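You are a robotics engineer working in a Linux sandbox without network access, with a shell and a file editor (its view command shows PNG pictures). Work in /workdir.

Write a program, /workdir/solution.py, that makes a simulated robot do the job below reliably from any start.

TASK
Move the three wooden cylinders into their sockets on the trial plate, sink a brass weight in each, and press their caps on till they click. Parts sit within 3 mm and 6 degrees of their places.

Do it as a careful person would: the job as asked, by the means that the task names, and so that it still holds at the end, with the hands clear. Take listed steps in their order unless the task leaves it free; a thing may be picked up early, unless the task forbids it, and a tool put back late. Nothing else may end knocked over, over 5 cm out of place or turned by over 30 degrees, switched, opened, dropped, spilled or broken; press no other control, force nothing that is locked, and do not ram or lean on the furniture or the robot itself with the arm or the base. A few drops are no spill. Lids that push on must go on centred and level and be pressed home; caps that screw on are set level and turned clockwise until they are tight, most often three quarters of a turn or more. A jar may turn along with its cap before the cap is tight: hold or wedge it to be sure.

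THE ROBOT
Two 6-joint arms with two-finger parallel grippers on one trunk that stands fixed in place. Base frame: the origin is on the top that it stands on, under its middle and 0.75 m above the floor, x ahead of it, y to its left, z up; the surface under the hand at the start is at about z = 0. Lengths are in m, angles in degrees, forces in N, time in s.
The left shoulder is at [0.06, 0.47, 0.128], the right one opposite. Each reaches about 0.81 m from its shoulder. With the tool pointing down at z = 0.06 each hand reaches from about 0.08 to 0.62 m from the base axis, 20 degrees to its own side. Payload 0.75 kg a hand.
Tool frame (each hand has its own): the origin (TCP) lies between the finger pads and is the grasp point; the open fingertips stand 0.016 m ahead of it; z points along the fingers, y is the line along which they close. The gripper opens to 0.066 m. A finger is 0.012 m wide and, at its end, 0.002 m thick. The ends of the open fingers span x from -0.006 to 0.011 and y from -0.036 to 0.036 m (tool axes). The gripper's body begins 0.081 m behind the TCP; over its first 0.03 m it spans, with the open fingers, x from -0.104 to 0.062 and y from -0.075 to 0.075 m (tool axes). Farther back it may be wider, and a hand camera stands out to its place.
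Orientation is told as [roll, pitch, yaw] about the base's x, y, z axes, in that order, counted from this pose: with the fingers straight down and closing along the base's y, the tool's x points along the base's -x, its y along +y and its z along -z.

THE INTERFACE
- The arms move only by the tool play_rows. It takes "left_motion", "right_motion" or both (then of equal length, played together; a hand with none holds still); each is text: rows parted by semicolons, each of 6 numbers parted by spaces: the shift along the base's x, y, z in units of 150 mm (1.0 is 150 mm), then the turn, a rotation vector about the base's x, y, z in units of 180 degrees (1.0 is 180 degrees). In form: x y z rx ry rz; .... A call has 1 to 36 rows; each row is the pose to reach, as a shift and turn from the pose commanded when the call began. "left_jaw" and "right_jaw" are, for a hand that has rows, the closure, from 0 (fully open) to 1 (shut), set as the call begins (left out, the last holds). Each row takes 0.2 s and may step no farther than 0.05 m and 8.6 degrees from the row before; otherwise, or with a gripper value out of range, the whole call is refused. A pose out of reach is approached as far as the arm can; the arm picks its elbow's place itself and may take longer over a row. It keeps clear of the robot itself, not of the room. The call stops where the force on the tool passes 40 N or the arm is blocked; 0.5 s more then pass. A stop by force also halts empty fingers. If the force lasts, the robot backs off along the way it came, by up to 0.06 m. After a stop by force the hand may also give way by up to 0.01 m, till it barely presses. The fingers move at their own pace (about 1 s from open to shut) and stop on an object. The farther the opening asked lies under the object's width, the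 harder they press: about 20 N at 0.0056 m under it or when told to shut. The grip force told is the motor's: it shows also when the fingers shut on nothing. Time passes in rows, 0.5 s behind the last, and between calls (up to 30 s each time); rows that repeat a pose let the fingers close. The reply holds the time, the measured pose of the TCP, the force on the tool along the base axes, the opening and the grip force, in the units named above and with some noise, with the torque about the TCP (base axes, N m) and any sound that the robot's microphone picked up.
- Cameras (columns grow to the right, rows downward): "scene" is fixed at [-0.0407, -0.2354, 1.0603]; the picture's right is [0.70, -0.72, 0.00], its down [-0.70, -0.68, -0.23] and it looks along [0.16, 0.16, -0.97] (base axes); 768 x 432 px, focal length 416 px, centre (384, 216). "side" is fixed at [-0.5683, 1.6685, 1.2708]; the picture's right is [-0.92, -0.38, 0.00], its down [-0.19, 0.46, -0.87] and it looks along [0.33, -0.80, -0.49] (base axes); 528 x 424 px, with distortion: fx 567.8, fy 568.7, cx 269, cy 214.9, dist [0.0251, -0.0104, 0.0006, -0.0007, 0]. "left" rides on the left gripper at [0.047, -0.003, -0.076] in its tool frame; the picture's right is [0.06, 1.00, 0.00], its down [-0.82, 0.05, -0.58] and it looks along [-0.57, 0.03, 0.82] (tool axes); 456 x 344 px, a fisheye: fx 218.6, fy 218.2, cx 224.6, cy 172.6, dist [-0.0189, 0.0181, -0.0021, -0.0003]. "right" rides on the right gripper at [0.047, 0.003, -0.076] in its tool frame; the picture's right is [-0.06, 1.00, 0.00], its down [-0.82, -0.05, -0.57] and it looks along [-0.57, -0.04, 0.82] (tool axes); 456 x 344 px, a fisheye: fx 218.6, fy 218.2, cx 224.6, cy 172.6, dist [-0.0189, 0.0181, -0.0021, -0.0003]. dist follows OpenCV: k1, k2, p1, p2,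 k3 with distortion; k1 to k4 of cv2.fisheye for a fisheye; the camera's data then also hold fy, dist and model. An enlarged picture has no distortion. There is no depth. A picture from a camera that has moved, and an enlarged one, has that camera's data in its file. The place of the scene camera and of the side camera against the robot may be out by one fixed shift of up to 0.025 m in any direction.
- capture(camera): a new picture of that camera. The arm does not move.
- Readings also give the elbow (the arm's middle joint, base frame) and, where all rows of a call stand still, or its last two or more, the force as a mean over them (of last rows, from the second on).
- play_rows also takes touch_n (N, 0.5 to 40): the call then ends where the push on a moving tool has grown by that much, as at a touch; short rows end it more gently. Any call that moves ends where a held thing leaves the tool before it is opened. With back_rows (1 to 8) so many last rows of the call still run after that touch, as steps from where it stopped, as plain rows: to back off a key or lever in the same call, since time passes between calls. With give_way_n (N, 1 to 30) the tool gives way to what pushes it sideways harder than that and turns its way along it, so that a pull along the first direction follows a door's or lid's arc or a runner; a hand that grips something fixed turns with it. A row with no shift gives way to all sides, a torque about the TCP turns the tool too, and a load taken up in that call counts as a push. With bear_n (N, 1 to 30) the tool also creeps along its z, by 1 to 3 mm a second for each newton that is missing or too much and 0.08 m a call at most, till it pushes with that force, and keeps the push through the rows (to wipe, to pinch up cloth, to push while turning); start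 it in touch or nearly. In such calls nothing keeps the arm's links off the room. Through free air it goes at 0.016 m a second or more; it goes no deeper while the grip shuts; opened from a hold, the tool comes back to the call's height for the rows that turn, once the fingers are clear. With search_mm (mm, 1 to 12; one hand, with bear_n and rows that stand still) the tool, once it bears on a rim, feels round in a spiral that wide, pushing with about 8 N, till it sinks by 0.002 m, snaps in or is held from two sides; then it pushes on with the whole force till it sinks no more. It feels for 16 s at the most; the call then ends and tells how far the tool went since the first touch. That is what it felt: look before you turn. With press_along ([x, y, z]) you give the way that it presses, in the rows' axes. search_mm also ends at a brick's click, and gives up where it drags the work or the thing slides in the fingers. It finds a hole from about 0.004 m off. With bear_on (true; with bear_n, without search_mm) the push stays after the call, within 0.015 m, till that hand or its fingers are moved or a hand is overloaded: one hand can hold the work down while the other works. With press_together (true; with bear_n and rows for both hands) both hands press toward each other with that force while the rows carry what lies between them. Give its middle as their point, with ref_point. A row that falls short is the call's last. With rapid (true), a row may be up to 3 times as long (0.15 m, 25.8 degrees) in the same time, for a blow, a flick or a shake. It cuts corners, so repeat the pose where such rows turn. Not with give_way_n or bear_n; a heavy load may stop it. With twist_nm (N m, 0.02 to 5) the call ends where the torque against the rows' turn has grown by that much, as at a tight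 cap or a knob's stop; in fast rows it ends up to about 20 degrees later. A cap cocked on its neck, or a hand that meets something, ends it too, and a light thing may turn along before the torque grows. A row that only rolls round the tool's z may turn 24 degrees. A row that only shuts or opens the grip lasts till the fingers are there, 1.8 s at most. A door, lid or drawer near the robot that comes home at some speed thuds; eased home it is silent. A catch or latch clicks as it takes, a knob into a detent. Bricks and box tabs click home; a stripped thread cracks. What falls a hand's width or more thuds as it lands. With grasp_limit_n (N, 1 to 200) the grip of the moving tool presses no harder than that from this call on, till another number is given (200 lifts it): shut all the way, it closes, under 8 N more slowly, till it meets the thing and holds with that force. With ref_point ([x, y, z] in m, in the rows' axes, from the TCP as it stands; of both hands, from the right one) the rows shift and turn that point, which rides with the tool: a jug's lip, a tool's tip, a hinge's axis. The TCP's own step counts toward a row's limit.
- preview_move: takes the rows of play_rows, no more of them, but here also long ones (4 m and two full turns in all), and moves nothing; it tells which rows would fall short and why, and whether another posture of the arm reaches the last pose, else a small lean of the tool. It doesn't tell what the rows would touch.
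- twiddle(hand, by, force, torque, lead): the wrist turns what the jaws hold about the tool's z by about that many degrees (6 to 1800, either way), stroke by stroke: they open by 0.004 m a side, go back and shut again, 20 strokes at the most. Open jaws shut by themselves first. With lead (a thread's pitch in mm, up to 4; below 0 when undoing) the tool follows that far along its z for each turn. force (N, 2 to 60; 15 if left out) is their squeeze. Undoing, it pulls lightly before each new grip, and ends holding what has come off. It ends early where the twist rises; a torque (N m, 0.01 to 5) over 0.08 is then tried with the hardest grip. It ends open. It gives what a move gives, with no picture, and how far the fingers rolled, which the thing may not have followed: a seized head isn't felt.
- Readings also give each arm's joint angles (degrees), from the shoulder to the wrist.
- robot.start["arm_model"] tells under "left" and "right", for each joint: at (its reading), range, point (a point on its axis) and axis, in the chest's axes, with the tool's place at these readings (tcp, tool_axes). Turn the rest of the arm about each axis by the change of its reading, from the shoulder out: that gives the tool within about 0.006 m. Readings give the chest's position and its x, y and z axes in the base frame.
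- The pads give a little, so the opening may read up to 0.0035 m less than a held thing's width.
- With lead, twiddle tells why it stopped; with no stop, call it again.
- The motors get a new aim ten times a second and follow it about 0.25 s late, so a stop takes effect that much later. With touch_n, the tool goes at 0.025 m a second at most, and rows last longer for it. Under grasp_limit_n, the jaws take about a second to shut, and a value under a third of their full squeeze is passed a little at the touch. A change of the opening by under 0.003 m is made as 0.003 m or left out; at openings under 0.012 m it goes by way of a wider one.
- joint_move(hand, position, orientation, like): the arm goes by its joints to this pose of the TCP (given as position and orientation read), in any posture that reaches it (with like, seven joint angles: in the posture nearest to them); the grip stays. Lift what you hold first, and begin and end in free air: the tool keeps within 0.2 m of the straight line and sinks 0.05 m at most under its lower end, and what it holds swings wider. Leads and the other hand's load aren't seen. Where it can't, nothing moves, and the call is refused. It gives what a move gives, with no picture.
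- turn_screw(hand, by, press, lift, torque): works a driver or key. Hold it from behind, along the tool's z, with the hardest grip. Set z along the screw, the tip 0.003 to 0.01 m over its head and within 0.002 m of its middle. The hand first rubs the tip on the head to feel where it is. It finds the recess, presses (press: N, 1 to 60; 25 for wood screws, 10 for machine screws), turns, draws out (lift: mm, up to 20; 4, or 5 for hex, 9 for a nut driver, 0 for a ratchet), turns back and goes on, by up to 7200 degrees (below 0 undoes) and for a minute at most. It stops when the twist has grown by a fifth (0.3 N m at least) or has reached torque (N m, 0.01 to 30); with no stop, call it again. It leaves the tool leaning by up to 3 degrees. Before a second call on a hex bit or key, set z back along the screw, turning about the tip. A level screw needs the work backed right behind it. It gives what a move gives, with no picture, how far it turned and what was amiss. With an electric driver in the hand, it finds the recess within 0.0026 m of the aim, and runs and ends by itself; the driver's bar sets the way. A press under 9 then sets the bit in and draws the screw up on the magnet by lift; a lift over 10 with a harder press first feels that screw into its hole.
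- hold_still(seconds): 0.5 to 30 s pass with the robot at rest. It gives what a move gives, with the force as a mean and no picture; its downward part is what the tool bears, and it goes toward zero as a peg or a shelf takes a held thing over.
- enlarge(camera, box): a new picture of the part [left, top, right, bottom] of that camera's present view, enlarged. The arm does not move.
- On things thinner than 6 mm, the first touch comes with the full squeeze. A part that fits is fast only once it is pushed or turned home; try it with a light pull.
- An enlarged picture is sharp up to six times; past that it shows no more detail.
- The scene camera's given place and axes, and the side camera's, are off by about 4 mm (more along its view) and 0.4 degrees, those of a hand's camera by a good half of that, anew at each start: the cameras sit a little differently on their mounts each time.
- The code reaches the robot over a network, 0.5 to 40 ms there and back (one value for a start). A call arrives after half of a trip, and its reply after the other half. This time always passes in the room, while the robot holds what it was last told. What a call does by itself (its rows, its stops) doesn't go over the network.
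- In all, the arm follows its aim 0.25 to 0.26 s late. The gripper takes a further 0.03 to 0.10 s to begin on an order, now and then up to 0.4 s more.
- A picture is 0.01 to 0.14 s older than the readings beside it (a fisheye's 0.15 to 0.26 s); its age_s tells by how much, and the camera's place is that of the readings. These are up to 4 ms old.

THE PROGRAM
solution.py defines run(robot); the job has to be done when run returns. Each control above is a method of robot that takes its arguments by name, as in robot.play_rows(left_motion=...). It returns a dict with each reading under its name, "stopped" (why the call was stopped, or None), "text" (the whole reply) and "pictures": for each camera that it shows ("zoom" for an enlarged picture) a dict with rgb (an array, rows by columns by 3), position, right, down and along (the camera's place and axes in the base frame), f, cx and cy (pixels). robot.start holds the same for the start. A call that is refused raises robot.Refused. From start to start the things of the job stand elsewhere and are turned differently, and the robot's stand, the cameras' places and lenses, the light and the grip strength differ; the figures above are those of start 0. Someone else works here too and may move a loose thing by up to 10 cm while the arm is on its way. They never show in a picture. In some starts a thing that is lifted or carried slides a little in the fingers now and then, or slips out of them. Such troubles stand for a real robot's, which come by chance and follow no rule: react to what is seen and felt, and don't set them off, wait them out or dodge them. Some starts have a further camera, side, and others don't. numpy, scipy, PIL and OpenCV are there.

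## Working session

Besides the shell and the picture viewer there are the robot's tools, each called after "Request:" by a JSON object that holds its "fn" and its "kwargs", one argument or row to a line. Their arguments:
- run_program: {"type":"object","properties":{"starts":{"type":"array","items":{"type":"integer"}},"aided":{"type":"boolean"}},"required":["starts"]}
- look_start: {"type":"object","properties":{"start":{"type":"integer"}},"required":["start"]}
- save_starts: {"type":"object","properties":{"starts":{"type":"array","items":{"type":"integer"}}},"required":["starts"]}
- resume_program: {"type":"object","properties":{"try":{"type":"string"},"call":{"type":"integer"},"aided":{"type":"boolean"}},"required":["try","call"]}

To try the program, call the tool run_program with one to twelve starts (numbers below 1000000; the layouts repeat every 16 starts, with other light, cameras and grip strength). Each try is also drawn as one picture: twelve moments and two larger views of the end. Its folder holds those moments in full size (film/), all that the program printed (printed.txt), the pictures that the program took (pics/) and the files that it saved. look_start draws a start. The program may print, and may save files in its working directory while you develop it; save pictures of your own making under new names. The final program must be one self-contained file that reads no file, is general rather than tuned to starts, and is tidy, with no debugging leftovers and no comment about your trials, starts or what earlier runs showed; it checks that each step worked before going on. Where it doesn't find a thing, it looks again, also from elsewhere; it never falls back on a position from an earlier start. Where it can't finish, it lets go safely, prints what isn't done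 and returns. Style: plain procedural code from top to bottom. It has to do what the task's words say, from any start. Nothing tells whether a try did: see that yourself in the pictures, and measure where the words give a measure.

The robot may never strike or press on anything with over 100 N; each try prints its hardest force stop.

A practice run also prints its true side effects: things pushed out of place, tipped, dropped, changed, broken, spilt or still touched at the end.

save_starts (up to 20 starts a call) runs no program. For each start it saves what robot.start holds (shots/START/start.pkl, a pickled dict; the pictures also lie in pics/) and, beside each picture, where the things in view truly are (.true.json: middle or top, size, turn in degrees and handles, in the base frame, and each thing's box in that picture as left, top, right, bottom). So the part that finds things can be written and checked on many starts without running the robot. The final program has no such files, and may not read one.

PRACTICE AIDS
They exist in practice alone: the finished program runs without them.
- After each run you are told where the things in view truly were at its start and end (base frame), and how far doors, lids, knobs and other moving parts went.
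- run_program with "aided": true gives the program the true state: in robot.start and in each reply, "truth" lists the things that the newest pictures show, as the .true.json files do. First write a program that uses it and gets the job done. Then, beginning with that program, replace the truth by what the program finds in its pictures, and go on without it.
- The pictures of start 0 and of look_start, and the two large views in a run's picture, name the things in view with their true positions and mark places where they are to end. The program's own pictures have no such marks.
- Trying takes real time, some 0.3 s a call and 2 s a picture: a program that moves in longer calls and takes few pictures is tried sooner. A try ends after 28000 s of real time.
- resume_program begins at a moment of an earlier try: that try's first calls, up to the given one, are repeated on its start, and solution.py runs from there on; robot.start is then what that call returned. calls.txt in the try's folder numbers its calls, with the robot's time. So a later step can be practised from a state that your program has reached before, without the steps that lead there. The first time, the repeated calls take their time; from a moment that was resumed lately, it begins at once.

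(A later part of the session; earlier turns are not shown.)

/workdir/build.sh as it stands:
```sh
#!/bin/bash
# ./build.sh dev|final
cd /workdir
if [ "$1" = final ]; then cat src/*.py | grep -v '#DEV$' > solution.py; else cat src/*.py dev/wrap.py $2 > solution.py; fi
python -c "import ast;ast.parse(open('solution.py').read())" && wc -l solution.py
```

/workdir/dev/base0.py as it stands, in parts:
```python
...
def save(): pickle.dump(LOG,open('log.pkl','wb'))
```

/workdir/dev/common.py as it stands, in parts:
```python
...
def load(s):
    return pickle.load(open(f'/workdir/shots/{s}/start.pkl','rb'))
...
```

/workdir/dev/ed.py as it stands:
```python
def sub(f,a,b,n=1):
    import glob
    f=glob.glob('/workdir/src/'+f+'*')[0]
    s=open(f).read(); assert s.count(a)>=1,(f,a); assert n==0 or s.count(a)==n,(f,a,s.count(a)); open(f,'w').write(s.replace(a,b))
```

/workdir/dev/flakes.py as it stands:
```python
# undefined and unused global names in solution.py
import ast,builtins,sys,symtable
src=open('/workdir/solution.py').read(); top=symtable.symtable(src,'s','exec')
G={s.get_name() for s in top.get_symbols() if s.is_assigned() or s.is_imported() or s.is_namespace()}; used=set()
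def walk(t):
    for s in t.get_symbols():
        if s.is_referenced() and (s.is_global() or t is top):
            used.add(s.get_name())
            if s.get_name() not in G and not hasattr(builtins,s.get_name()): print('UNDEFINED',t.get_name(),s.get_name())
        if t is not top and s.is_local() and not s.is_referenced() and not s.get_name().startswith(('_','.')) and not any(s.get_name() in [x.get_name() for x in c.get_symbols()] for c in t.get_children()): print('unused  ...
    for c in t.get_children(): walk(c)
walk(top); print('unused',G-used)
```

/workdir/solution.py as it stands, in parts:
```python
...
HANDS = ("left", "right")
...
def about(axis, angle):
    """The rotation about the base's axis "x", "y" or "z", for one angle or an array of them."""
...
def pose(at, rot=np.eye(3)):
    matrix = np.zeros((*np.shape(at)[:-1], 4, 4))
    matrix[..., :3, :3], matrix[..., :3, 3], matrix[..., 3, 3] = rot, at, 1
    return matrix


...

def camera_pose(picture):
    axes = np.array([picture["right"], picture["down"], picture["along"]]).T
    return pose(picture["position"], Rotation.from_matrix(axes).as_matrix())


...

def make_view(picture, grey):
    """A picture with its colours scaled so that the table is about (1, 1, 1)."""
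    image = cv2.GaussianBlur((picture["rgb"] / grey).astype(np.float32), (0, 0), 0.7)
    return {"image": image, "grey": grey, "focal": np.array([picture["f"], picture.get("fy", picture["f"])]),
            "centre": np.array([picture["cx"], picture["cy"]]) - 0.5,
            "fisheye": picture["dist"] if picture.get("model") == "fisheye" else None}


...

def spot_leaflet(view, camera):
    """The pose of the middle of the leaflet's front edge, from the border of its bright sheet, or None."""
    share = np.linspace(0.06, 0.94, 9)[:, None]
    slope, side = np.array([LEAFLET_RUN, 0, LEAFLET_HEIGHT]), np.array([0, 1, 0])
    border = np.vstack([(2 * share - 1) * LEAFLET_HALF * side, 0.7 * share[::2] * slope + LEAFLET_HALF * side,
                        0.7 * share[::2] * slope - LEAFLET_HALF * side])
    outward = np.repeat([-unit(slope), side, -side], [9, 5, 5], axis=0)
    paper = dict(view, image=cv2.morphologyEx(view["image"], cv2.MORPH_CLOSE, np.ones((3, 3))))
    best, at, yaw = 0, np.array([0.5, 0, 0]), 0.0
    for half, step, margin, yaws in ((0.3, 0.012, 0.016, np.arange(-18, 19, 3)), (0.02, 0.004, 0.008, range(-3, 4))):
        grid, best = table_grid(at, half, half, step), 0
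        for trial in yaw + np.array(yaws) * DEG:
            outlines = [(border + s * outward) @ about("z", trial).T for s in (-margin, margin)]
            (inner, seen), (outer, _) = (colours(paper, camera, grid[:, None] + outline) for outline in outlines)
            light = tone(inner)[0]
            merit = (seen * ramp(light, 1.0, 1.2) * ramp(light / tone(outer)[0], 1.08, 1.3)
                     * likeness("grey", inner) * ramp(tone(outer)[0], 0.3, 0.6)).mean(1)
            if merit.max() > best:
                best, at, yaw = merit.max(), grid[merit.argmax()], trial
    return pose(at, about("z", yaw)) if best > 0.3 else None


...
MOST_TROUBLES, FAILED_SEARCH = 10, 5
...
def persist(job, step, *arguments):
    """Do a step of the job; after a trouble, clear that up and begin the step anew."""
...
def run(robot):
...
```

View /workdir/tmp/o.png

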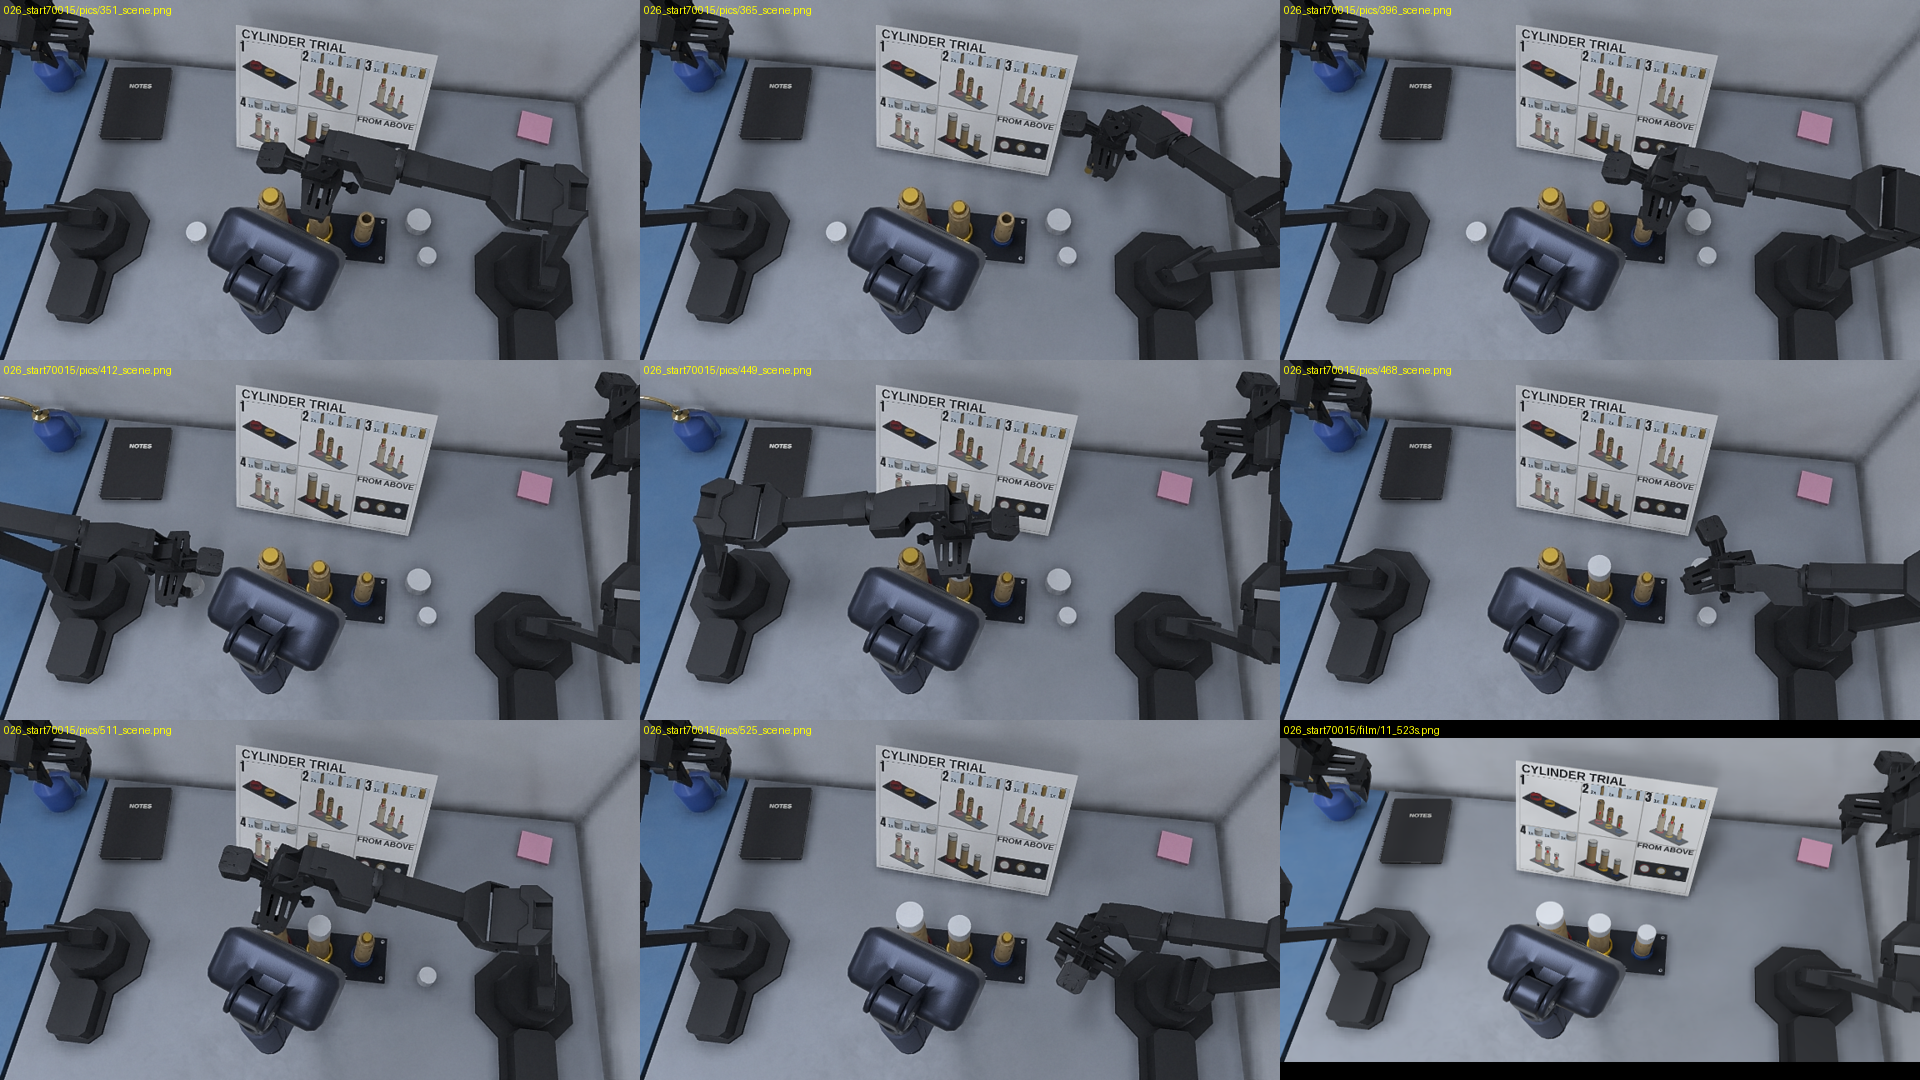

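View /workdir/runs/026_start70003/film.png

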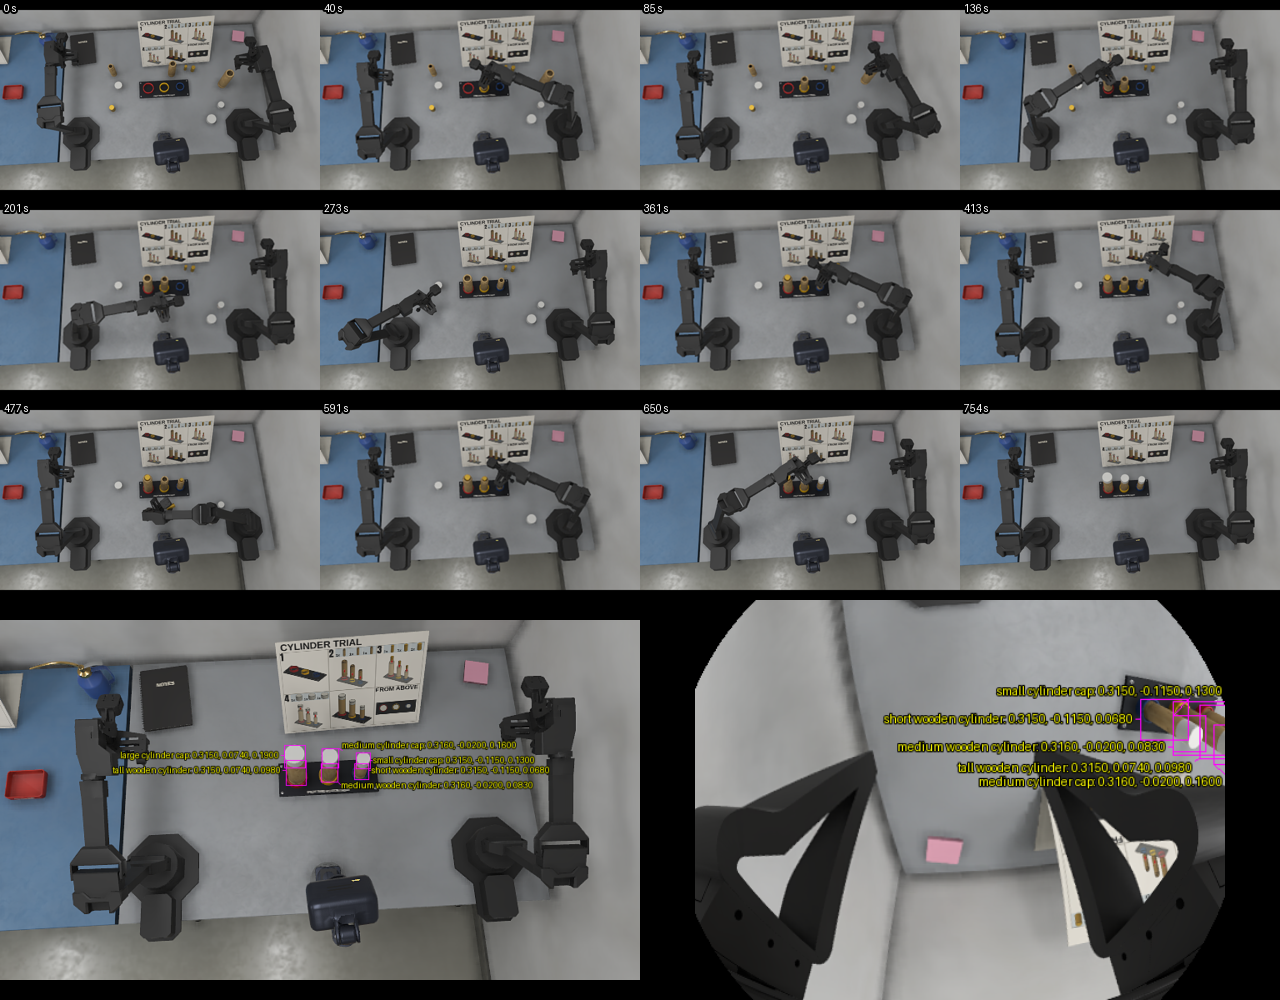

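```bash
cd /workdir && cat > dev/t40.py <<'E'
import glob, json, re, numpy as np
from PIL import Image
from multiprocessing import Pool
src=open('/workdir/solution.py').read().replace('return pose(at, about("z", yaw)) if best > 0.3 else None','return best, at')
S={}; exec(src,S)
def one(run):
    fs=sorted(glob.glob(run+'/pics/*_scene.png'))
    if len(fs)<2 or int(fs[1].split('/')[-1][:3])>6: return None
    p=json.load(open(fs[0][:-3]+'json')); p['rgb']=np.array(Image.open(fs[1]).convert('RGB'))
    v=S['make_view'](p,S['grey_of'](p)); b,at=S['spot_leaflet'](v,S['camera_pose'](p))
    return round(float(b),2), run.split('/')[-1], at[:2].round(2).tolist()
runs={}
for r in sorted(glob.glob('/workdir/runs/0*')):
    if int(r.split('/')[-1][:3])>=10: runs[r.split('start')[1]]=r
with Pool(4) as P: res=sorted(x for x in P.map(one,list(runs.values())) if x)
print(len(res)); print(*res[:10],sep='\n'); print(np.percentile([r[0] for r in res],[10,50,90]))
E
python dev/t40.py
```

```text
79
(0.79, '023_start314', [0.47, -0.01])
(0.79, '025_start403', [0.48, -0.12])
(0.8, '016_start10', [0.48, -0.01])
(0.84, '017_start105', [0.46, -0.15])
(0.84, '021_start214', [0.52, 0.02])
(0.86, '018_start202', [0.46, -0.05])
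(0.86, '021_start5016', [0.44, 0.02])
(0.89, '017_start106', [0.47, -0.03])
(0.89, '019_start110', [0.4, 0.03])
(0.89, '024_start310', [0.52, -0.01])
[0.89 0.99 1.  ]
```

```bash
cd /workdir/dev && python - <<'E'
from ed import sub
sub('70', '''        # A leaflet that no camera shows may stand anywhere behind the plate, so the arms keep out of there.
        leaflet = plate["pose"] @ pose((0.13, 0, 0))
''', '''        raise RuntimeError("the leaflet, which the arms have to keep off, is not in sight")
''')
sub('80', '''except (RuntimeError, job["robot"].Refused) as trouble:''', '''except (RuntimeError, ValueError, job["robot"].Refused) as trouble:''')
sub('80', '''            if job["troubles"] > MOST_TROUBLES:
                raise
''', '''            if job["troubles"] > MOST_TROUBLES:
                raise RuntimeError("too many troubles") from trouble
''')
sub('80', '''    with suppress(RuntimeError, robot.Refused):
        for hand in HANDS:''', '''    with suppress(RuntimeError):
        for hand in HANDS:''')
sub('80', '''        with suppress(RuntimeError, robot.Refused):
            persist(job, clear_hand, arm)''', '''        with suppress(RuntimeError):
            persist(job, clear_hand, arm)''')
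sub('80', '''# ---------------------------------------------------------------- the job


''', '''# ---------------------------------------------------------------- the job

''')
E
cd /workdir && ./build.sh final && awk 'length>120' solution.py | wc -l && python dev/flakes.py | grep -v "unused local"; diff /tmp/solution_025.py solution.py
```

```text
1774 solution.py
0
unused {'run'}
1438,1439c1438
<         # A leaflet that no camera shows may stand anywhere behind the plate, so the arms keep out of there.
<         leaflet = plate["pose"] @ pose((0.13, 0, 0))
---
>         raise RuntimeError("the leaflet, which the arms have to keep off, is not in sight")
1719d1717
< 
1732c1730
<         except (RuntimeError, job["robot"].Refused) as trouble:
---
>         except (RuntimeError, ValueError, job["robot"].Refused) as trouble:
1736c1734
<                 raise
---
>                 raise RuntimeError("too many troubles") from trouble
1762c1760
<     with suppress(RuntimeError, robot.Refused):
---
>     with suppress(RuntimeError):
1774c1772
<         with suppress(RuntimeError, robot.Refused):
---
>         with suppress(RuntimeError):
```

Request:
{"fn": "run_program", "kwargs": {
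  "starts": [123456,234561,345602,456003,560004,600005,712006,824007,936008,48009,160010,272011]
}}

```text
start 123456: the program ran to its end; ended at 573 s after 561 calls; force stops 0; side effects: none; picture: runs/027_start123456/film.png
truly, at the start (base frame, m): tall wooden cylinder middle [0.129, -0.349, 0.09], turned -64.0 degrees; large brass weight middle [0.103, -0.072, 0.026], turned -41.0 degrees; medium wooden cylinder middle [0.32, 0.143, 0.075], turned 144.0 degrees; medium brass weight middle [0.21, -0.238, 0.026], turned -126.0 degrees; short wooden cylinder middle [0.134, 0.33, 0.06], turned 67.0 degrees; small brass weight middle [0.1, -0.142, 0.026], turned -132.0 degrees; large cylinder cap middle [0.242, -0.342, 0.016], turned 7.0 degrees; medium cylinder cap middle [0.092, 0.046, 0.016], turned -11.0 degrees; small cylinder cap middle [0.268, -0.228, 0.016], turned 144.0 degrees; leaflet middle [0.503, 0.034, 0.133], turned -91.0 degrees; sticky notes middle [0.545, -0.52, 0.005], turned -102.0 degrees
truly, at the end (base frame, m): tall wooden cylinder middle [0.215, 0.075, 0.098], turned -143.0 degrees; large brass weight middle [0.216, 0.076, 0.176], turned 56.0 degrees; medium wooden cylinder middle [0.215, -0.021, 0.083], turned 124.0 degrees; medium brass weight middle [0.215, -0.021, 0.146], turned -73.0 degrees; short wooden cylinder middle [0.215, -0.114, 0.068], turned 24.0 degrees; small brass weight middle [0.214, -0.114, 0.116], turned -141.0 degrees; large cylinder cap middle [0.215, 0.075, 0.19], turned 21.0 degrees; medium cylinder cap middle [0.215, -0.021, 0.16], turned 35.0 degrees; small cylinder cap middle [0.215, -0.114, 0.13], turned 162.0 degrees; notebook middle [0.505, 0.48, 0.007], turned -84.0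 degrees; sticky notes middle [0.545, -0.52, 0.005], turned -102.0 degrees
Trouble: stopped in row 6 (right hand): the held thing left the tool; the commanded pose is now the measured one
All three cylinders are in their sockets, weighted and capped.

start 234561: the program ran to its end; ended at 591 s after 592 calls; force stops 0; side effects: none; picture: runs/027_start234561/film.png
truly, at the start (base frame, m): tall wooden cylinder middle [0.3, -0.245, 0.09], turned 148.0 degrees; large brass weight middle [0.292, 0.081, 0.026], turned 106.0 degrees; medium wooden cylinder middle [0.225, 0.258, 0.075], turned -36.0 degrees; medium brass weight middle [0.384, -0.284, 0.026], turned 19.0 degrees; short wooden cylinder middle [0.356, 0.311, 0.06], turned -57.0 degrees; small brass weight middle [0.071, -0.188, 0.026], turned -111.0 degrees; large cylinder cap middle [0.15, -0.283, 0.016], turned -159.0 degrees; medium cylinder cap middle [-0.015, 0.199, 0.016], turned 78.0 degrees; small cylinder cap middle [0.006, -0.15, 0.016], turned 34.0 degrees; leaflet middle [0.506, -0.003, 0.133], turned -88.0 degrees; notebook middle [0.505, 0.48, 0.007], turned -84.0 degrees
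truly, at the end (base frame, m): tall wooden cylinder middle [0.216, 0.075, 0.098], turned -176.0 degrees; large brass weight middle [0.216, 0.075, 0.176], turned -72.0 degrees; medium wooden cylinder middle [0.216, -0.02, 0.083], turned -54.0 degrees; medium brass weight middle [0.216, -0.021, 0.146], turned 93.0 degrees; short wooden cylinder middle [0.215, -0.114, 0.068], turned -56.0 degrees; small brass weight middle [0.216, -0.114, 0.116], turned -137.0 degrees; large cylinder cap middle [0.216, 0.075, 0.19], turned 150.0 degrees; medium cylinder cap middle [0.216, -0.02, 0.16], turned 126.0 degrees; small cylinder cap middle [0.215, -0.114, 0.13], turned 35.0 degrees; notebook middle [0.505, 0.48, 0.007], turned -84.0 degrees; sticky notes middle [0.545, -0.52, 0.005], turned -102.0 degrees; oil can middle [0.545, 0.721, 0.093], turned -75.0 degrees
All three cylinders are in their sockets, weighted and capped.

start 345602: the program ran to its end; ended at 522 s after 521 calls; force stops 0; side effects: none; picture: runs/027_start345602/film.png
truly, at the start (base frame, m): tall wooden cylinder middle [0.189, -0.136, 0.09], turned 24.0 degrees; large brass weight middle [0.405, 0.346, 0.026], turned -65.0 degrees; medium wooden cylinder middle [0.05, 0.189, 0.075], turned 143.0 degrees; medium brass weight middle [0.01, -0.325, 0.026], turned 33.0 degrees; short wooden cylinder middle [0.163, 0.298, 0.06], turned -142.0 degrees; small brass weight middle [0.326, -0.365, 0.026], turned -106.0 degrees; large cylinder cap middle [0.132, -0.003, 0.016], turned -21.0 degrees; medium cylinder cap middle [0.314, 0.271, 0.016], turned -92.0 degrees; small cylinder cap middle [0.322, -0.239, 0.016], turned -178.0 degrees; leaflet middle [0.486, -0.014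, 0.133], turned -96.0 degrees
truly, at the end (base frame, m): tall wooden cylinder middle [0.266, 0.125, 0.098], turned 40.0 degrees; large brass weight middle [0.266, 0.124, 0.176], turned -106.0 degrees; medium wooden cylinder middle [0.266, 0.03, 0.083], turned 170.0 degrees; medium brass weight middle [0.265, 0.029, 0.146], turned 110.0 degrees; short wooden cylinder middle [0.266, -0.065, 0.068], turned -139.0 degrees; small brass weight middle [0.266, -0.065, 0.116], turned -57.0 degrees; large cylinder cap middle [0.266, 0.125, 0.19], turned 43.0 degrees; medium cylinder cap middle [0.266, 0.03, 0.16], turned -119.0 degrees; small cylinder cap middle [0.266, -0.065, 0.13], turned 159.0 degrees; notebook middle [0.555, 0.53, 0.007], turned -84.0 degrees
Trouble: the small cap is not where it was
All three cylinders are in their sockets, weighted and capped.

start 456003: the program ran to its end; ended at 594 s after 596 calls; force stops 0; side effects: none; picture: runs/027_start456003/film.png
truly, at the start (base frame, m): tall wooden cylinder middle [0.323, -0.375, 0.09], turned 158.0 degrees; large brass weight middle [0.201, 0.29, 0.026], turned 10.0 degrees; medium wooden cylinder middle [0.409, -0.071, 0.075], turned 19.0 degrees; medium brass weight middle [0.425, -0.202, 0.026], turned -148.0 degrees; short wooden cylinder middle [0.426, 0.283, 0.06], turned 92.0 degrees; small brass weight middle [0.435, -0.158, 0.026], turned 21.0 degrees; large cylinder cap middle [0.108, -0.281, 0.016], turned -22.0 degrees; medium cylinder cap middle [0.341, 0.253, 0.016], turned 145.0 degrees; small cylinder cap middle [0.19, -0.347, 0.016], turned 79.0 degrees; notebook middle [0.605, 0.48, 0.007], turned -84.0 degrees; sticky notes middle [0.645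, -0.52, 0.005], turned -102.0 degrees; oil can middle [0.645, 0.721, 0.093], turned -75.0 degrees
truly, at the end (base frame, m): tall wooden cylinder middle [0.316, 0.074, 0.098], turned -117.0 degrees; large brass weight middle [0.316, 0.075, 0.176], turned 3.0 degrees; medium wooden cylinder middle [0.315, -0.019, 0.083], turned 93.0 degrees; medium brass weight middle [0.316, -0.019, 0.146], turned -152.0 degrees; short wooden cylinder middle [0.316, -0.114, 0.068], turned 11.0 degrees; small brass weight middle [0.317, -0.115, 0.116], turned 56.0 degrees; large cylinder cap middle [0.316, 0.074, 0.19], turned 0.0 degrees; medium cylinder cap middle [0.315, -0.019, 0.16], turned 120.0 degrees; small cylinder cap middle [0.316, -0.114, 0.13], turned 60.0 degrees
Trouble: stopped in row 6 (right hand): the held thing left the tool; the commanded pose is now the measured one
Trouble: stopped in row 6 (right hand): the held thing left the tool; the commanded pose is now the measured one
All three cylinders are in their sockets, weighted and capped.

start 560004: the program ran to its end; ended at 533 s after 526 calls; force stops 0; side effects: none; picture: runs/027_start560004/film.png
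truly, at the start (base frame, m): tall wooden cylinder middle [0.219, -0.16, 0.09], turned -123.0 degrees; large brass weight middle [0.336, 0.271, 0.026], turned -46.0 degrees; medium wooden cylinder middle [0.379, 0.19, 0.075], turned 84.0 degrees; medium brass weight middle [0.475, -0.363, 0.026], turned 104.0 degrees; short wooden cylinder middle [0.482, 0.193, 0.06], turned 178.0 degrees; small brass weight middle [0.37, -0.244, 0.026], turned -167.0 degrees; large cylinder cap middle [0.196, 0.056, 0.016], turned 69.0 degrees; medium cylinder cap middle [0.108, 0.074, 0.016], turned -43.0 degrees; small cylinder cap middle [0.385, -0.487, 0.016], turned 75.0 degrees; leaflet middle [0.584, -0.096, 0.133], turned -87.0 degrees
truly, at the end (base frame, m): tall wooden cylinder middle [0.316, 0.074, 0.098], turned -83.0 degrees; large brass weight middle [0.315, 0.074, 0.176], turned -68.0 degrees; medium wooden cylinder middle [0.316, -0.02, 0.083], turned 64.0 degrees; medium brass weight middle [0.316, -0.021, 0.146], turned 113.0 degrees; short wooden cylinder middle [0.316, -0.115, 0.068], turned 131.0 degrees; small brass weight middle [0.316, -0.114, 0.116], turned -148.0 degrees; large cylinder cap middle [0.316, 0.074, 0.19], turned 153.0 degrees; medium cylinder cap middle [0.316, -0.02, 0.16], turned -136.0 degrees; small cylinder cap middle [0.316, -0.115, 0.13], turned 132.0 degrees
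All three cylinders are in their sockets, weighted and capped.

start 600005: the program ran to its end; ended at 520 s after 540 calls; force stops 0; side effects: none; picture: runs/027_start600005/film.png
truly, at the start (base frame, m): tall wooden cylinder middle [0.243, -0.397, 0.09], turned -1.0 degrees; large brass weight middle [0.265, 0.219, 0.026], turned 24.0 degrees; medium wooden cylinder middle [0.173, -0.024, 0.075], turned 127.0 degrees; medium brass weight middle [0.281, -0.266, 0.026], turned 167.0 degrees; short wooden cylinder middle [0.392, 0.113, 0.06], turned -100.0 degrees; small brass weight middle [0.31, -0.307, 0.026], turned 109.0 degrees; large cylinder cap middle [0.412, -0.35, 0.016], turned 165.0 degrees; medium cylinder cap middle [0.422, 0.024, 0.016], turned 109.0 degrees; small cylinder cap middle [0.451, -0.174, 0.016], turned 4.0 degrees; notebook middle [0.605, 0.43, 0.007], turned -84.0 degrees; oil can middle [0.645, 0.671, 0.093], turned -75.0 degrees; scrap tray middle [0.335, 0.83, 0.013], turned -90.0 degrees
truly, at the end (base frame, m): tall wooden cylinder middle [0.315, 0.025, 0.098], turned 78.0 degrees; large brass weight middle [0.315, 0.025, 0.176], turned 0.0 degrees; medium wooden cylinder middle [0.315, -0.069, 0.083], turned 108.0 degrees; medium brass weight middle [0.316, -0.069, 0.146], turned 101.0 degrees; short wooden cylinder middle [0.315, -0.165, 0.068], turned -139.0 degrees; small brass weight middle [0.315, -0.165, 0.116], turned 132.0 degrees; large cylinder cap middle [0.315, 0.025, 0.19], turned -129.0 degrees; medium cylinder cap middle [0.315, -0.069, 0.16], turned 63.0 degrees; small cylinder cap middle [0.315, -0.165, 0.13], turned 17.0 degrees
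Trouble: the large weight is not where it was
All three cylinders are in their sockets, weighted and capped.

start 712006: the program ran to its end; ended at 576 s after 547 calls; force stops 0; side effects: none; picture: runs/027_start712006/film.png
truly, at the start (base frame, m): tall wooden cylinder middle [0.132, -0.021, 0.09], turned -130.0 degrees; large brass weight middle [0.418, 0.042, 0.026], turned 149.0 degrees; medium wooden cylinder middle [0.405, 0.167, 0.075], turned 179.0 degrees; medium brass weight middle [0.158, -0.306, 0.026], turned -130.0 degrees; short wooden cylinder middle [0.068, 0.121, 0.06], turned 158.0 degrees; small brass weight middle [0.337, -0.218, 0.026], turned -109.0 degrees; large cylinder cap middle [0.438, -0.171, 0.016], turned -25.0 degrees; medium cylinder cap middle [0.287, 0.341, 0.016], turned -135.0 degrees; small cylinder cap middle [0.342, -0.482, 0.016], turned -36.0 degrees; leaflet middle [0.6, -0.005, 0.133], turned -91.0 degrees
truly, at the end (base frame, m): tall wooden cylinder middle [0.315, 0.074, 0.098], turned -106.0 degrees; large brass weight middle [0.315, 0.074, 0.176], turned -148.0 degrees; medium wooden cylinder middle [0.315, -0.021, 0.083], turned 132.0 degrees; medium brass weight middle [0.316, -0.02, 0.146], turned -178.0 degrees; short wooden cylinder middle [0.315, -0.115, 0.068], turned 122.0 degrees; small brass weight middle [0.316, -0.115, 0.116], turned -108.0 degrees; large cylinder cap middle [0.315, 0.074, 0.19], turned 32.0 degrees; medium cylinder cap middle [0.315, -0.021, 0.16], turned -166.0 degrees; small cylinder cap middle [0.315, -0.115, 0.13], turned 21.0 degrees
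All three cylinders are in their sockets, weighted and capped.

start 824007: the program ran to its end; ended at 599 s after 579 calls; force stops 0; side effects: none; picture: runs/027_start824007/film.png
truly, at the start (base frame, m): tall wooden cylinder middle [0.325, -0.448, 0.09], turned 11.0 degrees; large brass weight middle [0.24, 0.168, 0.026], turned -110.0 degrees; medium wooden cylinder middle [0.423, 0.215, 0.075], turned 23.0 degrees; medium brass weight middle [0.148, 0.035, 0.026], turned -24.0 degrees; short wooden cylinder middle [0.172, 0.341, 0.06], turned 49.0 degrees; small brass weight middle [0.279, -0.319, 0.026], turned -107.0 degrees; large cylinder cap middle [0.338, -0.335, 0.016], turned 169.0 degrees; medium cylinder cap middle [0.451, 0.024, 0.016], turned -67.0 degrees; small cylinder cap middle [0.153, -0.266, 0.016], turned -180.0 degrees; leaflet middle [0.596, -0.027, 0.133], turned -90.0 degrees
truly, at the end (base frame, m): tall wooden cylinder middle [0.315, 0.074, 0.098], turned 106.0 degrees; large brass weight middle [0.316, 0.074, 0.176], turned -51.0 degrees; medium wooden cylinder middle [0.315, -0.021, 0.083], turned -4.0 degrees; medium brass weight middle [0.315, -0.021, 0.146], turned -24.0 degrees; short wooden cylinder middle [0.315, -0.114, 0.068], turned 18.0 degrees; small brass weight middle [0.315, -0.115, 0.116], turned -47.0 degrees; large cylinder cap middle [0.315, 0.074, 0.19], turned -124.0 degrees; medium cylinder cap middle [0.315, -0.021, 0.16], turned -62.0 degrees; small cylinder cap middle [0.315, -0.114, 0.13], turned 158.0 degrees
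All three cylinders are in their sockets, weighted and capped.

start 936008: the program ran to its end; ended at 592 s after 584 calls; force stops 0; side effects: none; picture: runs/027_start936008/film.png
truly, at the start (base frame, m): tall wooden cylinder middle [0.378, -0.023, 0.09], turned -143.0 degrees; large brass weight middle [0.457, 0.314, 0.026], turned -101.0 degrees; medium wooden cylinder middle [0.302, 0.305, 0.075], turned 93.0 degrees; medium brass weight middle [0.389, -0.199, 0.026], turned -79.0 degrees; short wooden cylinder middle [0.166, 0.315, 0.06], turned 20.0 degrees; small brass weight middle [0.332, -0.199, 0.026], turned -155.0 degrees; large cylinder cap middle [0.285, -0.373, 0.016], turned -150.0 degrees; medium cylinder cap middle [0.175, 0.14, 0.016], turned -82.0 degrees; small cylinder cap middle [0.092, -0.296, 0.016], turned -173.0 degrees; leaflet middle [0.556, 0.011, 0.133], turned -90.0 degrees
truly, at the end (base frame, m): tall wooden cylinder middle [0.265, 0.124, 0.098], turned -91.0 degrees; large brass weight middle [0.266, 0.125, 0.176], turned -129.0 degrees; medium wooden cylinder middle [0.266, 0.029, 0.083], turned 70.0 degrees; medium brass weight middle [0.265, 0.029, 0.146], turned -52.0 degrees; short wooden cylinder middle [0.265, -0.065, 0.068], turned -23.0 degrees; small brass weight middle [0.265, -0.064, 0.116], turned -116.0 degrees; large cylinder cap middle [0.265, 0.124, 0.19], turned -71.0 degrees; medium cylinder cap middle [0.266, 0.029, 0.16], turned 15.0 degrees; small cylinder cap middle [0.265, -0.065, 0.13], turned 52.0 degrees; notebook middle [0.555, 0.53, 0.007], turned -84.0 degrees
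Trouble: stopped in row 6 (left hand): the held thing left the tool; the commanded pose is now the measured one
All three cylinders are in their sockets, weighted and capped.

start 48009: the program ran to its end; ended at 603 s after 583 calls; force stops 0; side effects: none; picture: runs/027_start48009/film.png
truly, at the start (base frame, m): tall wooden cylinder middle [0.272, -0.377, 0.09], turned -37.0 degrees; large brass weight middle [0.212, 0.158, 0.026], turned 54.0 degrees; medium wooden cylinder middle [0.288, 0.228, 0.075], turned 63.0 degrees; medium brass weight middle [0.293, -0.489, 0.026], turned 29.0 degrees; short wooden cylinder middle [0.342, 0.354, 0.06], turned 67.0 degrees; small brass weight middle [0.31, -0.217, 0.026], turned -40.0 degrees; large cylinder cap middle [0.407, -0.149, 0.016], turned 158.0 degrees; medium cylinder cap middle [0.205, 0.356, 0.016], turned -19.0 degrees; small cylinder cap middle [0.279, -0.276, 0.016], turned -49.0 degrees; leaflet middle [0.566, -0.116, 0.133], turned -86.0 degrees
truly, at the end (base frame, m): tall wooden cylinder middle [0.316, 0.074, 0.098], turned 43.0 degrees; large brass weight middle [0.316, 0.074, 0.176], turned 81.0 degrees; medium wooden cylinder middle [0.314, -0.02, 0.083], turned 49.0 degrees; medium brass weight middle [0.315, -0.02, 0.146], turned 93.0 degrees; short wooden cylinder middle [0.316, -0.115, 0.068], turned -17.0 degrees; small brass weight middle [0.315, -0.115, 0.116], turned -32.0 degrees; large cylinder cap middle [0.316, 0.074, 0.19], turned -12.0 degrees; medium cylinder cap middle [0.314, -0.02, 0.16], turned 75.0 degrees; small cylinder cap middle [0.316, -0.115, 0.13], turned -36.0 degrees
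All three cylinders are in their sockets, weighted and capped.

start 160010: the program ran to its end; ended at 613 s after 606 calls; force stops 0; side effects: none; picture: runs/027_start160010/film.png
truly, at the start (base frame, m): tall wooden cylinder middle [0.397, -0.129, 0.09], turned 130.0 degrees; large brass weight middle [0.303, 0.407, 0.026], turned -125.0 degrees; medium wooden cylinder middle [0.364, 0.158, 0.075], turned 133.0 degrees; medium brass weight middle [0.122, -0.268, 0.026], turned -111.0 degrees; short wooden cylinder middle [0.206, 0.232, 0.06], turned 132.0 degrees; small brass weight middle [0.309, -0.208, 0.026], turned -17.0 degrees; large cylinder cap middle [0.146, -0.341, 0.016], turned 71.0 degrees; medium cylinder cap middle [0.148, 0.147, 0.016], turned 65.0 degrees; small cylinder cap middle [0.325, -0.294, 0.016], turned -56.0 degrees; leaflet middle [0.554, -0.021, 0.133], turned -88.0 degrees
truly, at the end (base frame, m): tall wooden cylinder middle [0.266, 0.125, 0.098], turned -172.0 degrees; large brass weight middle [0.266, 0.124, 0.176], turned -172.0 degrees; medium wooden cylinder middle [0.265, 0.03, 0.083], turned 113.0 degrees; medium brass weight middle [0.265, 0.03, 0.146], turned 12.0 degrees; short wooden cylinder middle [0.265, -0.064, 0.068], turned 128.0 degrees; small brass weight middle [0.265, -0.064, 0.116], turned -1.0 degrees; large cylinder cap middle [0.266, 0.125, 0.19], turned 134.0 degrees; medium cylinder cap middle [0.265, 0.03, 0.16], turned 61.0 degrees; small cylinder cap middle [0.265, -0.064, 0.13], turned -27.0 degrees; notebook middle [0.555, 0.53, 0.007], turned -84.0 degrees
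All three cylinders are in their sockets, weighted and capped.

start 272011: the program ran to its end; ended at 650 s after 629 calls; force stops 0; side effects: none; picture: runs/027_start272011/film.png
truly, at the start (base frame, m): tall wooden cylinder middle [0.175, -0.183, 0.09], turned -30.0 degrees; large brass weight middle [0.229, 0.141, 0.026], turned 137.0 degrees; medium wooden cylinder middle [0.315, 0.131, 0.075], turned -14.0 degrees; medium brass weight middle [0.265, -0.233, 0.026], turned 125.0 degrees; short wooden cylinder middle [0.278, 0.205, 0.06], turned 155.0 degrees; small brass weight middle [0.405, -0.449, 0.026], turned -21.0 degrees; large cylinder cap middle [0.239, -0.311, 0.016], turned -64.0 degrees; medium cylinder cap middle [0.108, -0.011, 0.016], turned 143.0 degrees; small cylinder cap middle [0.355, -0.33, 0.016], turned 91.0 degrees; leaflet middle [0.52, -0.112, 0.133], turned -90.0 degrees; sticky notes middle [0.595, -0.57, 0.005], turned -102.0 degrees
truly, at the end (base frame, m): tall wooden cylinder middle [0.265, 0.026, 0.098], turned -33.0 degrees; large brass weight middle [0.265, 0.025, 0.176], turned 88.0 degrees; medium wooden cylinder middle [0.265, -0.069, 0.083], turned -66.0 degrees; medium brass weight middle [0.265, -0.069, 0.146], turned 74.0 degrees; short wooden cylinder middle [0.266, -0.165, 0.068], turned 85.0 degrees; small brass weight middle [0.265, -0.164, 0.116], turned 28.0 degrees; large cylinder cap middle [0.265, 0.026, 0.19], turned -33.0 degrees; medium cylinder cap middle [0.265, -0.069, 0.16], turned 74.0 degrees; small cylinder cap middle [0.266, -0.165, 0.13], turned 112.0 degrees; notebook middle [0.555, 0.43, 0.007], turned -84.0 degrees
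Trouble: stopped in row 1 (right hand): the held thing left the tool; the commanded pose is now the measured one
All three cylinders are in their sockets, weighted and capped.
```

Request:
{"fn": "run_program", "kwargs": {
  "starts": [384012,496013,608014,720015]
}}

```text
start 384012: the program ran to its end; ended at 553 s after 545 calls; force stops 0; side effects: none; picture: runs/028_start384012/film.png
truly, at the start (base frame, m): tall wooden cylinder middle [0.226, -0.105, 0.09], turned 111.0 degrees; large brass weight middle [0.435, 0.08, 0.026], turned 58.0 degrees; medium wooden cylinder middle [0.21, 0.187, 0.075], turned 59.0 degrees; medium brass weight middle [0.418, -0.118, 0.026], turned 65.0 degrees; short wooden cylinder middle [0.196, 0.006, 0.06], turned 68.0 degrees; small brass weight middle [0.405, -0.258, 0.026], turned 144.0 degrees; large cylinder cap middle [0.061, -0.171, 0.016], turned -91.0 degrees; medium cylinder cap middle [0.361, 0.255, 0.016], turned -50.0 degrees; small cylinder cap middle [0.421, -0.046, 0.016], turned 41.0 degrees; leaflet middle [0.614, -0.045, 0.133], turned -91.0 degrees
truly, at the end (base frame, m): tall wooden cylinder middle [0.315, 0.074, 0.098], turned 148.0 degrees; medium wooden cylinder middle [0.315, -0.02, 0.083], turned 60.0 degrees; medium brass weight middle [0.315, -0.02, 0.146], turned 11.0 degrees; short wooden cylinder middle [0.316, -0.114, 0.068], turned -142.0 degrees; small brass weight middle [0.316, -0.114, 0.116], turned 167.0 degrees; large cylinder cap middle [0.315, 0.074, 0.19], turned -48.0 degrees; medium cylinder cap middle [0.315, -0.02, 0.16], turned -105.0 degrees; small cylinder cap middle [0.316, -0.114, 0.13], turned 75.0 degrees
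All three cylinders are in their sockets, weighted and capped.

start 496013: the program ran to its end; ended at 628 s after 624 calls; force stops 0; side effects: none; picture: runs/028_start496013/film.png
truly, at the start (base frame, m): tall wooden cylinder middle [0.353, -0.322, 0.09], turned 124.0 degrees; large brass weight middle [0.515, 0.272, 0.026], turned -108.0 degrees; medium wooden cylinder middle [0.183, 0.11, 0.075], turned -141.0 degrees; medium brass weight middle [0.201, -0.479, 0.026], turned -122.0 degrees; short wooden cylinder middle [0.312, 0.229, 0.06], turned 87.0 degrees; small brass weight middle [0.347, -0.398, 0.026], turned 70.0 degrees; large cylinder cap middle [0.383, -0.205, 0.016], turned -33.0 degrees; medium cylinder cap middle [0.202, -0.081, 0.016], turned -20.0 degrees; small cylinder cap middle [0.12, -0.136, 0.016], turned -159.0 degrees; leaflet middle [0.606, -0.044, 0.133], turned -91.0 degrees; sticky notes middle [0.645, -0.52, 0.005], turned -102.0 degrees
truly, at the end (base frame, m): tall wooden cylinder middle [0.316, 0.075, 0.098], turned -160.0 degrees; large brass weight middle [0.316, 0.076, 0.176], turned -140.0 degrees; medium wooden cylinder middle [0.316, -0.02, 0.083], turned -133.0 degrees; medium brass weight middle [0.317, -0.02, 0.146], turned -13.0 degrees; short wooden cylinder middle [0.316, -0.114, 0.068], turned 27.0 degrees; large cylinder cap middle [0.316, 0.075, 0.19], turned -22.0 degrees; medium cylinder cap middle [0.316, -0.02, 0.16], turned -151.0 degrees; small cylinder cap middle [0.316, -0.114, 0.13], turned 175.0 degrees
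All three cylinders are in their sockets, weighted and capped.

start 608014: the program ran to its end; ended at 606 s after 574 calls; force stops 0; side effects: none; picture: runs/028_start608014/film.png
truly, at the start (base frame, m): tall wooden cylinder middle [0.082, -0.287, 0.09], turned -32.0 degrees; large brass weight middle [0.089, 0.168, 0.026], turned 0.0 degrees; medium wooden cylinder middle [0.241, 0.194, 0.075], turned -80.0 degrees; medium brass weight middle [0.248, -0.221, 0.026], turned -42.0 degrees; short wooden cylinder middle [0.119, 0.228, 0.06], turned -45.0 degrees; small brass weight middle [0.427, -0.322, 0.026], turned -145.0 degrees; large cylinder cap middle [0.195, -0.409, 0.016], turned 133.0 degrees; medium cylinder cap middle [0.328, 0.092, 0.016], turned -58.0 degrees; small cylinder cap middle [0.339, -0.092, 0.016], turned 89.0 degrees; leaflet middle [0.493, 0.052, 0.133], turned -88.0 degrees
truly, at the end (base frame, m): tall wooden cylinder middle [0.214, 0.074, 0.098], turned -14.0 degrees; large brass weight middle [0.214, 0.075, 0.176], turned -10.0 degrees; medium wooden cylinder middle [0.216, -0.021, 0.083], turned -96.0 degrees; medium brass weight middle [0.215, -0.02, 0.146], turned -24.0 degrees; short wooden cylinder middle [0.215, -0.114, 0.068], turned 27.0 degrees; small brass weight middle [0.215, -0.114, 0.116], turned -101.0 degrees; large cylinder cap middle [0.214, 0.075, 0.19], turned 81.0 degrees; medium cylinder cap middle [0.216, -0.021, 0.16], turned -56.0 degrees; small cylinder cap middle [0.215, -0.114, 0.13], turned 103.0 degrees; notebook middle [0.505, 0.48, 0.007], turned -84.0 degrees; sticky notes middle [0.545, -0.52, 0.005], turned -102.0 degrees; oil can middle [0.545, 0.721,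 0.093], turned -75.0 degrees
Trouble: the large weight is not where it was
All three cylinders are in their sockets, weighted and capped.

start 720015: the program ran to its end; ended at 527 s after 530 calls; force stops 0; side effects: none; picture: runs/028_start720015/film.png
truly, at the start (base frame, m): tall wooden cylinder middle [0.191, -0.326, 0.09], turned -75.0 degrees; large brass weight middle [0.24, 0.026, 0.026], turned 24.0 degrees; medium wooden cylinder middle [0.2, -0.091, 0.075], turned -47.0 degrees; medium brass weight middle [0.227, -0.444, 0.026], turned -161.0 degrees; short wooden cylinder middle [0.169, 0.264, 0.06], turned 102.0 degrees; small brass weight middle [0.28, -0.296, 0.026], turned 148.0 degrees; large cylinder cap middle [0.162, -0.238, 0.016], turned 174.0 degrees; medium cylinder cap middle [0.079, 0.249, 0.016], turned -120.0 degrees; small cylinder cap middle [0.083, -0.259, 0.016], turned -51.0 degrees; notebook middle [0.405, 0.48, 0.007], turned -84.0 degrees; oil can middle [0.445, 0.72, 0.093], turned -75.0 degrees; leaflet middle [0.39, -0.011, 0.133], turned -94.0 degrees; sticky notes middle [0.445, -0.52, 0.005], turned -102.0 degrees
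truly, at the end (base frame, m): tall wooden cylinder middle [0.115, 0.075, 0.098], turned -119.0 degrees; large brass weight middle [0.116, 0.075, 0.176], turned 11.0 degrees; medium wooden cylinder middle [0.115, -0.02, 0.083], turned -34.0 degrees; short wooden cylinder middle [0.115, -0.114, 0.068], turned 109.0 degrees; small brass weight middle [0.115, -0.115, 0.116], turned -133.0 degrees; large cylinder cap middle [0.115, 0.075, 0.19], turned -39.0 degrees; medium cylinder cap middle [0.115, -0.02, 0.16], turned -117.0 degrees; small cylinder cap middle [0.115, -0.114, 0.13], turned -125.0 degrees; notebook middle [0.405, 0.48, 0.007], turned -84.0 degrees; sticky notes middle [0.445, -0.52, 0.005], turned -102.0 degrees; oil can middle [0.445, 0.72, 0.093], turned -75.0 degrees
Trouble: the large cap is not where it was
All three cylinders are in their sockets, weighted and capped.
```

View /workdir/runs/027_start272011/film.png

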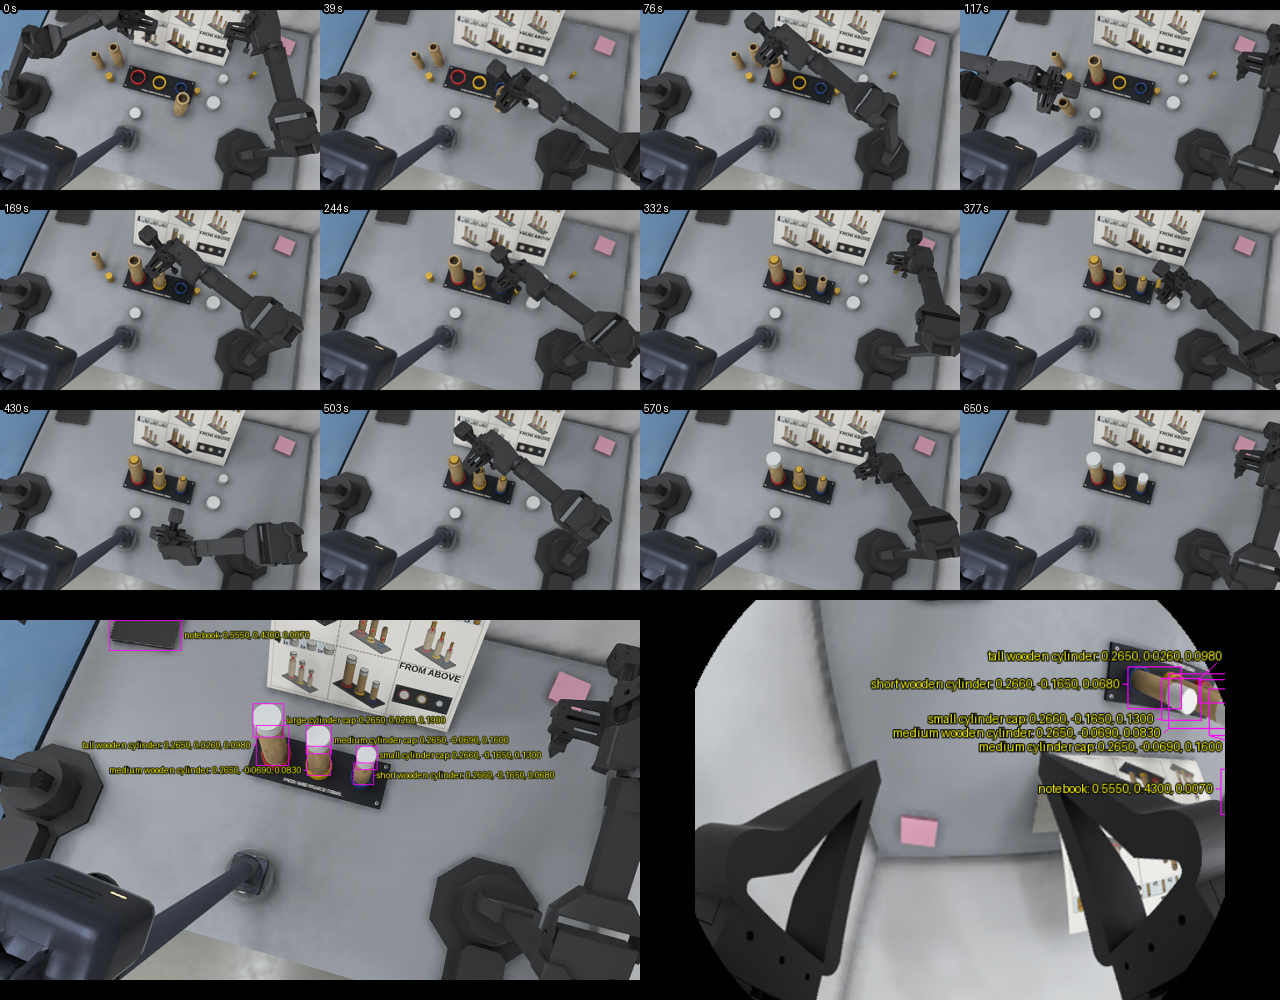

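```bash
cd /workdir && cmp solution.py runs/028_start720015/solution.py && cmp solution.py runs/027_start123456/solution.py && cp solution.py /tmp/solution_028.py && echo same && python - <<'E'
from PIL import Image, ImageDraw
import glob, json, numpy as np
o=Image.new('RGB',(4*400,3*300))
for r,(run,at) in enumerate([('028_start384012',(0.315,-0.02)),('028_start496013',(0.315,-0.02)),('028_start720015',(0.115,-0.02))]):
    fs=sorted(glob.glob(f'runs/{run}/pics/*_scene.png'))
    p=json.load(open(fs[0][:-3]+'json')); d=np.array([*at,0.1])-p['position']
    u=p['cx']+p['f']*(d@p['right'])/(d@p['along']); v=p['cy']+p['f']*(d@p['down'])/(d@p['along'])
    W=Image.open(fs[0]).size; h=0.16*p['f']/(d@p['along'])
    for k,f in enumerate([fs[-6],fs[-5],fs[-3],fs[-1]]):
        im=Image.open(f).convert('RGB').crop((int(u-h*4/3),int(v-h),int(u+h*4/3),int(v+h))).resize((400,300),Image.LANCZOS)
        ImageDraw.Draw(im).text((4,4),f[9:],fill='yellow'); o.paste(im,(400*k,300*r))
o.save('tmp/o.png')
E
```

```text
same
```

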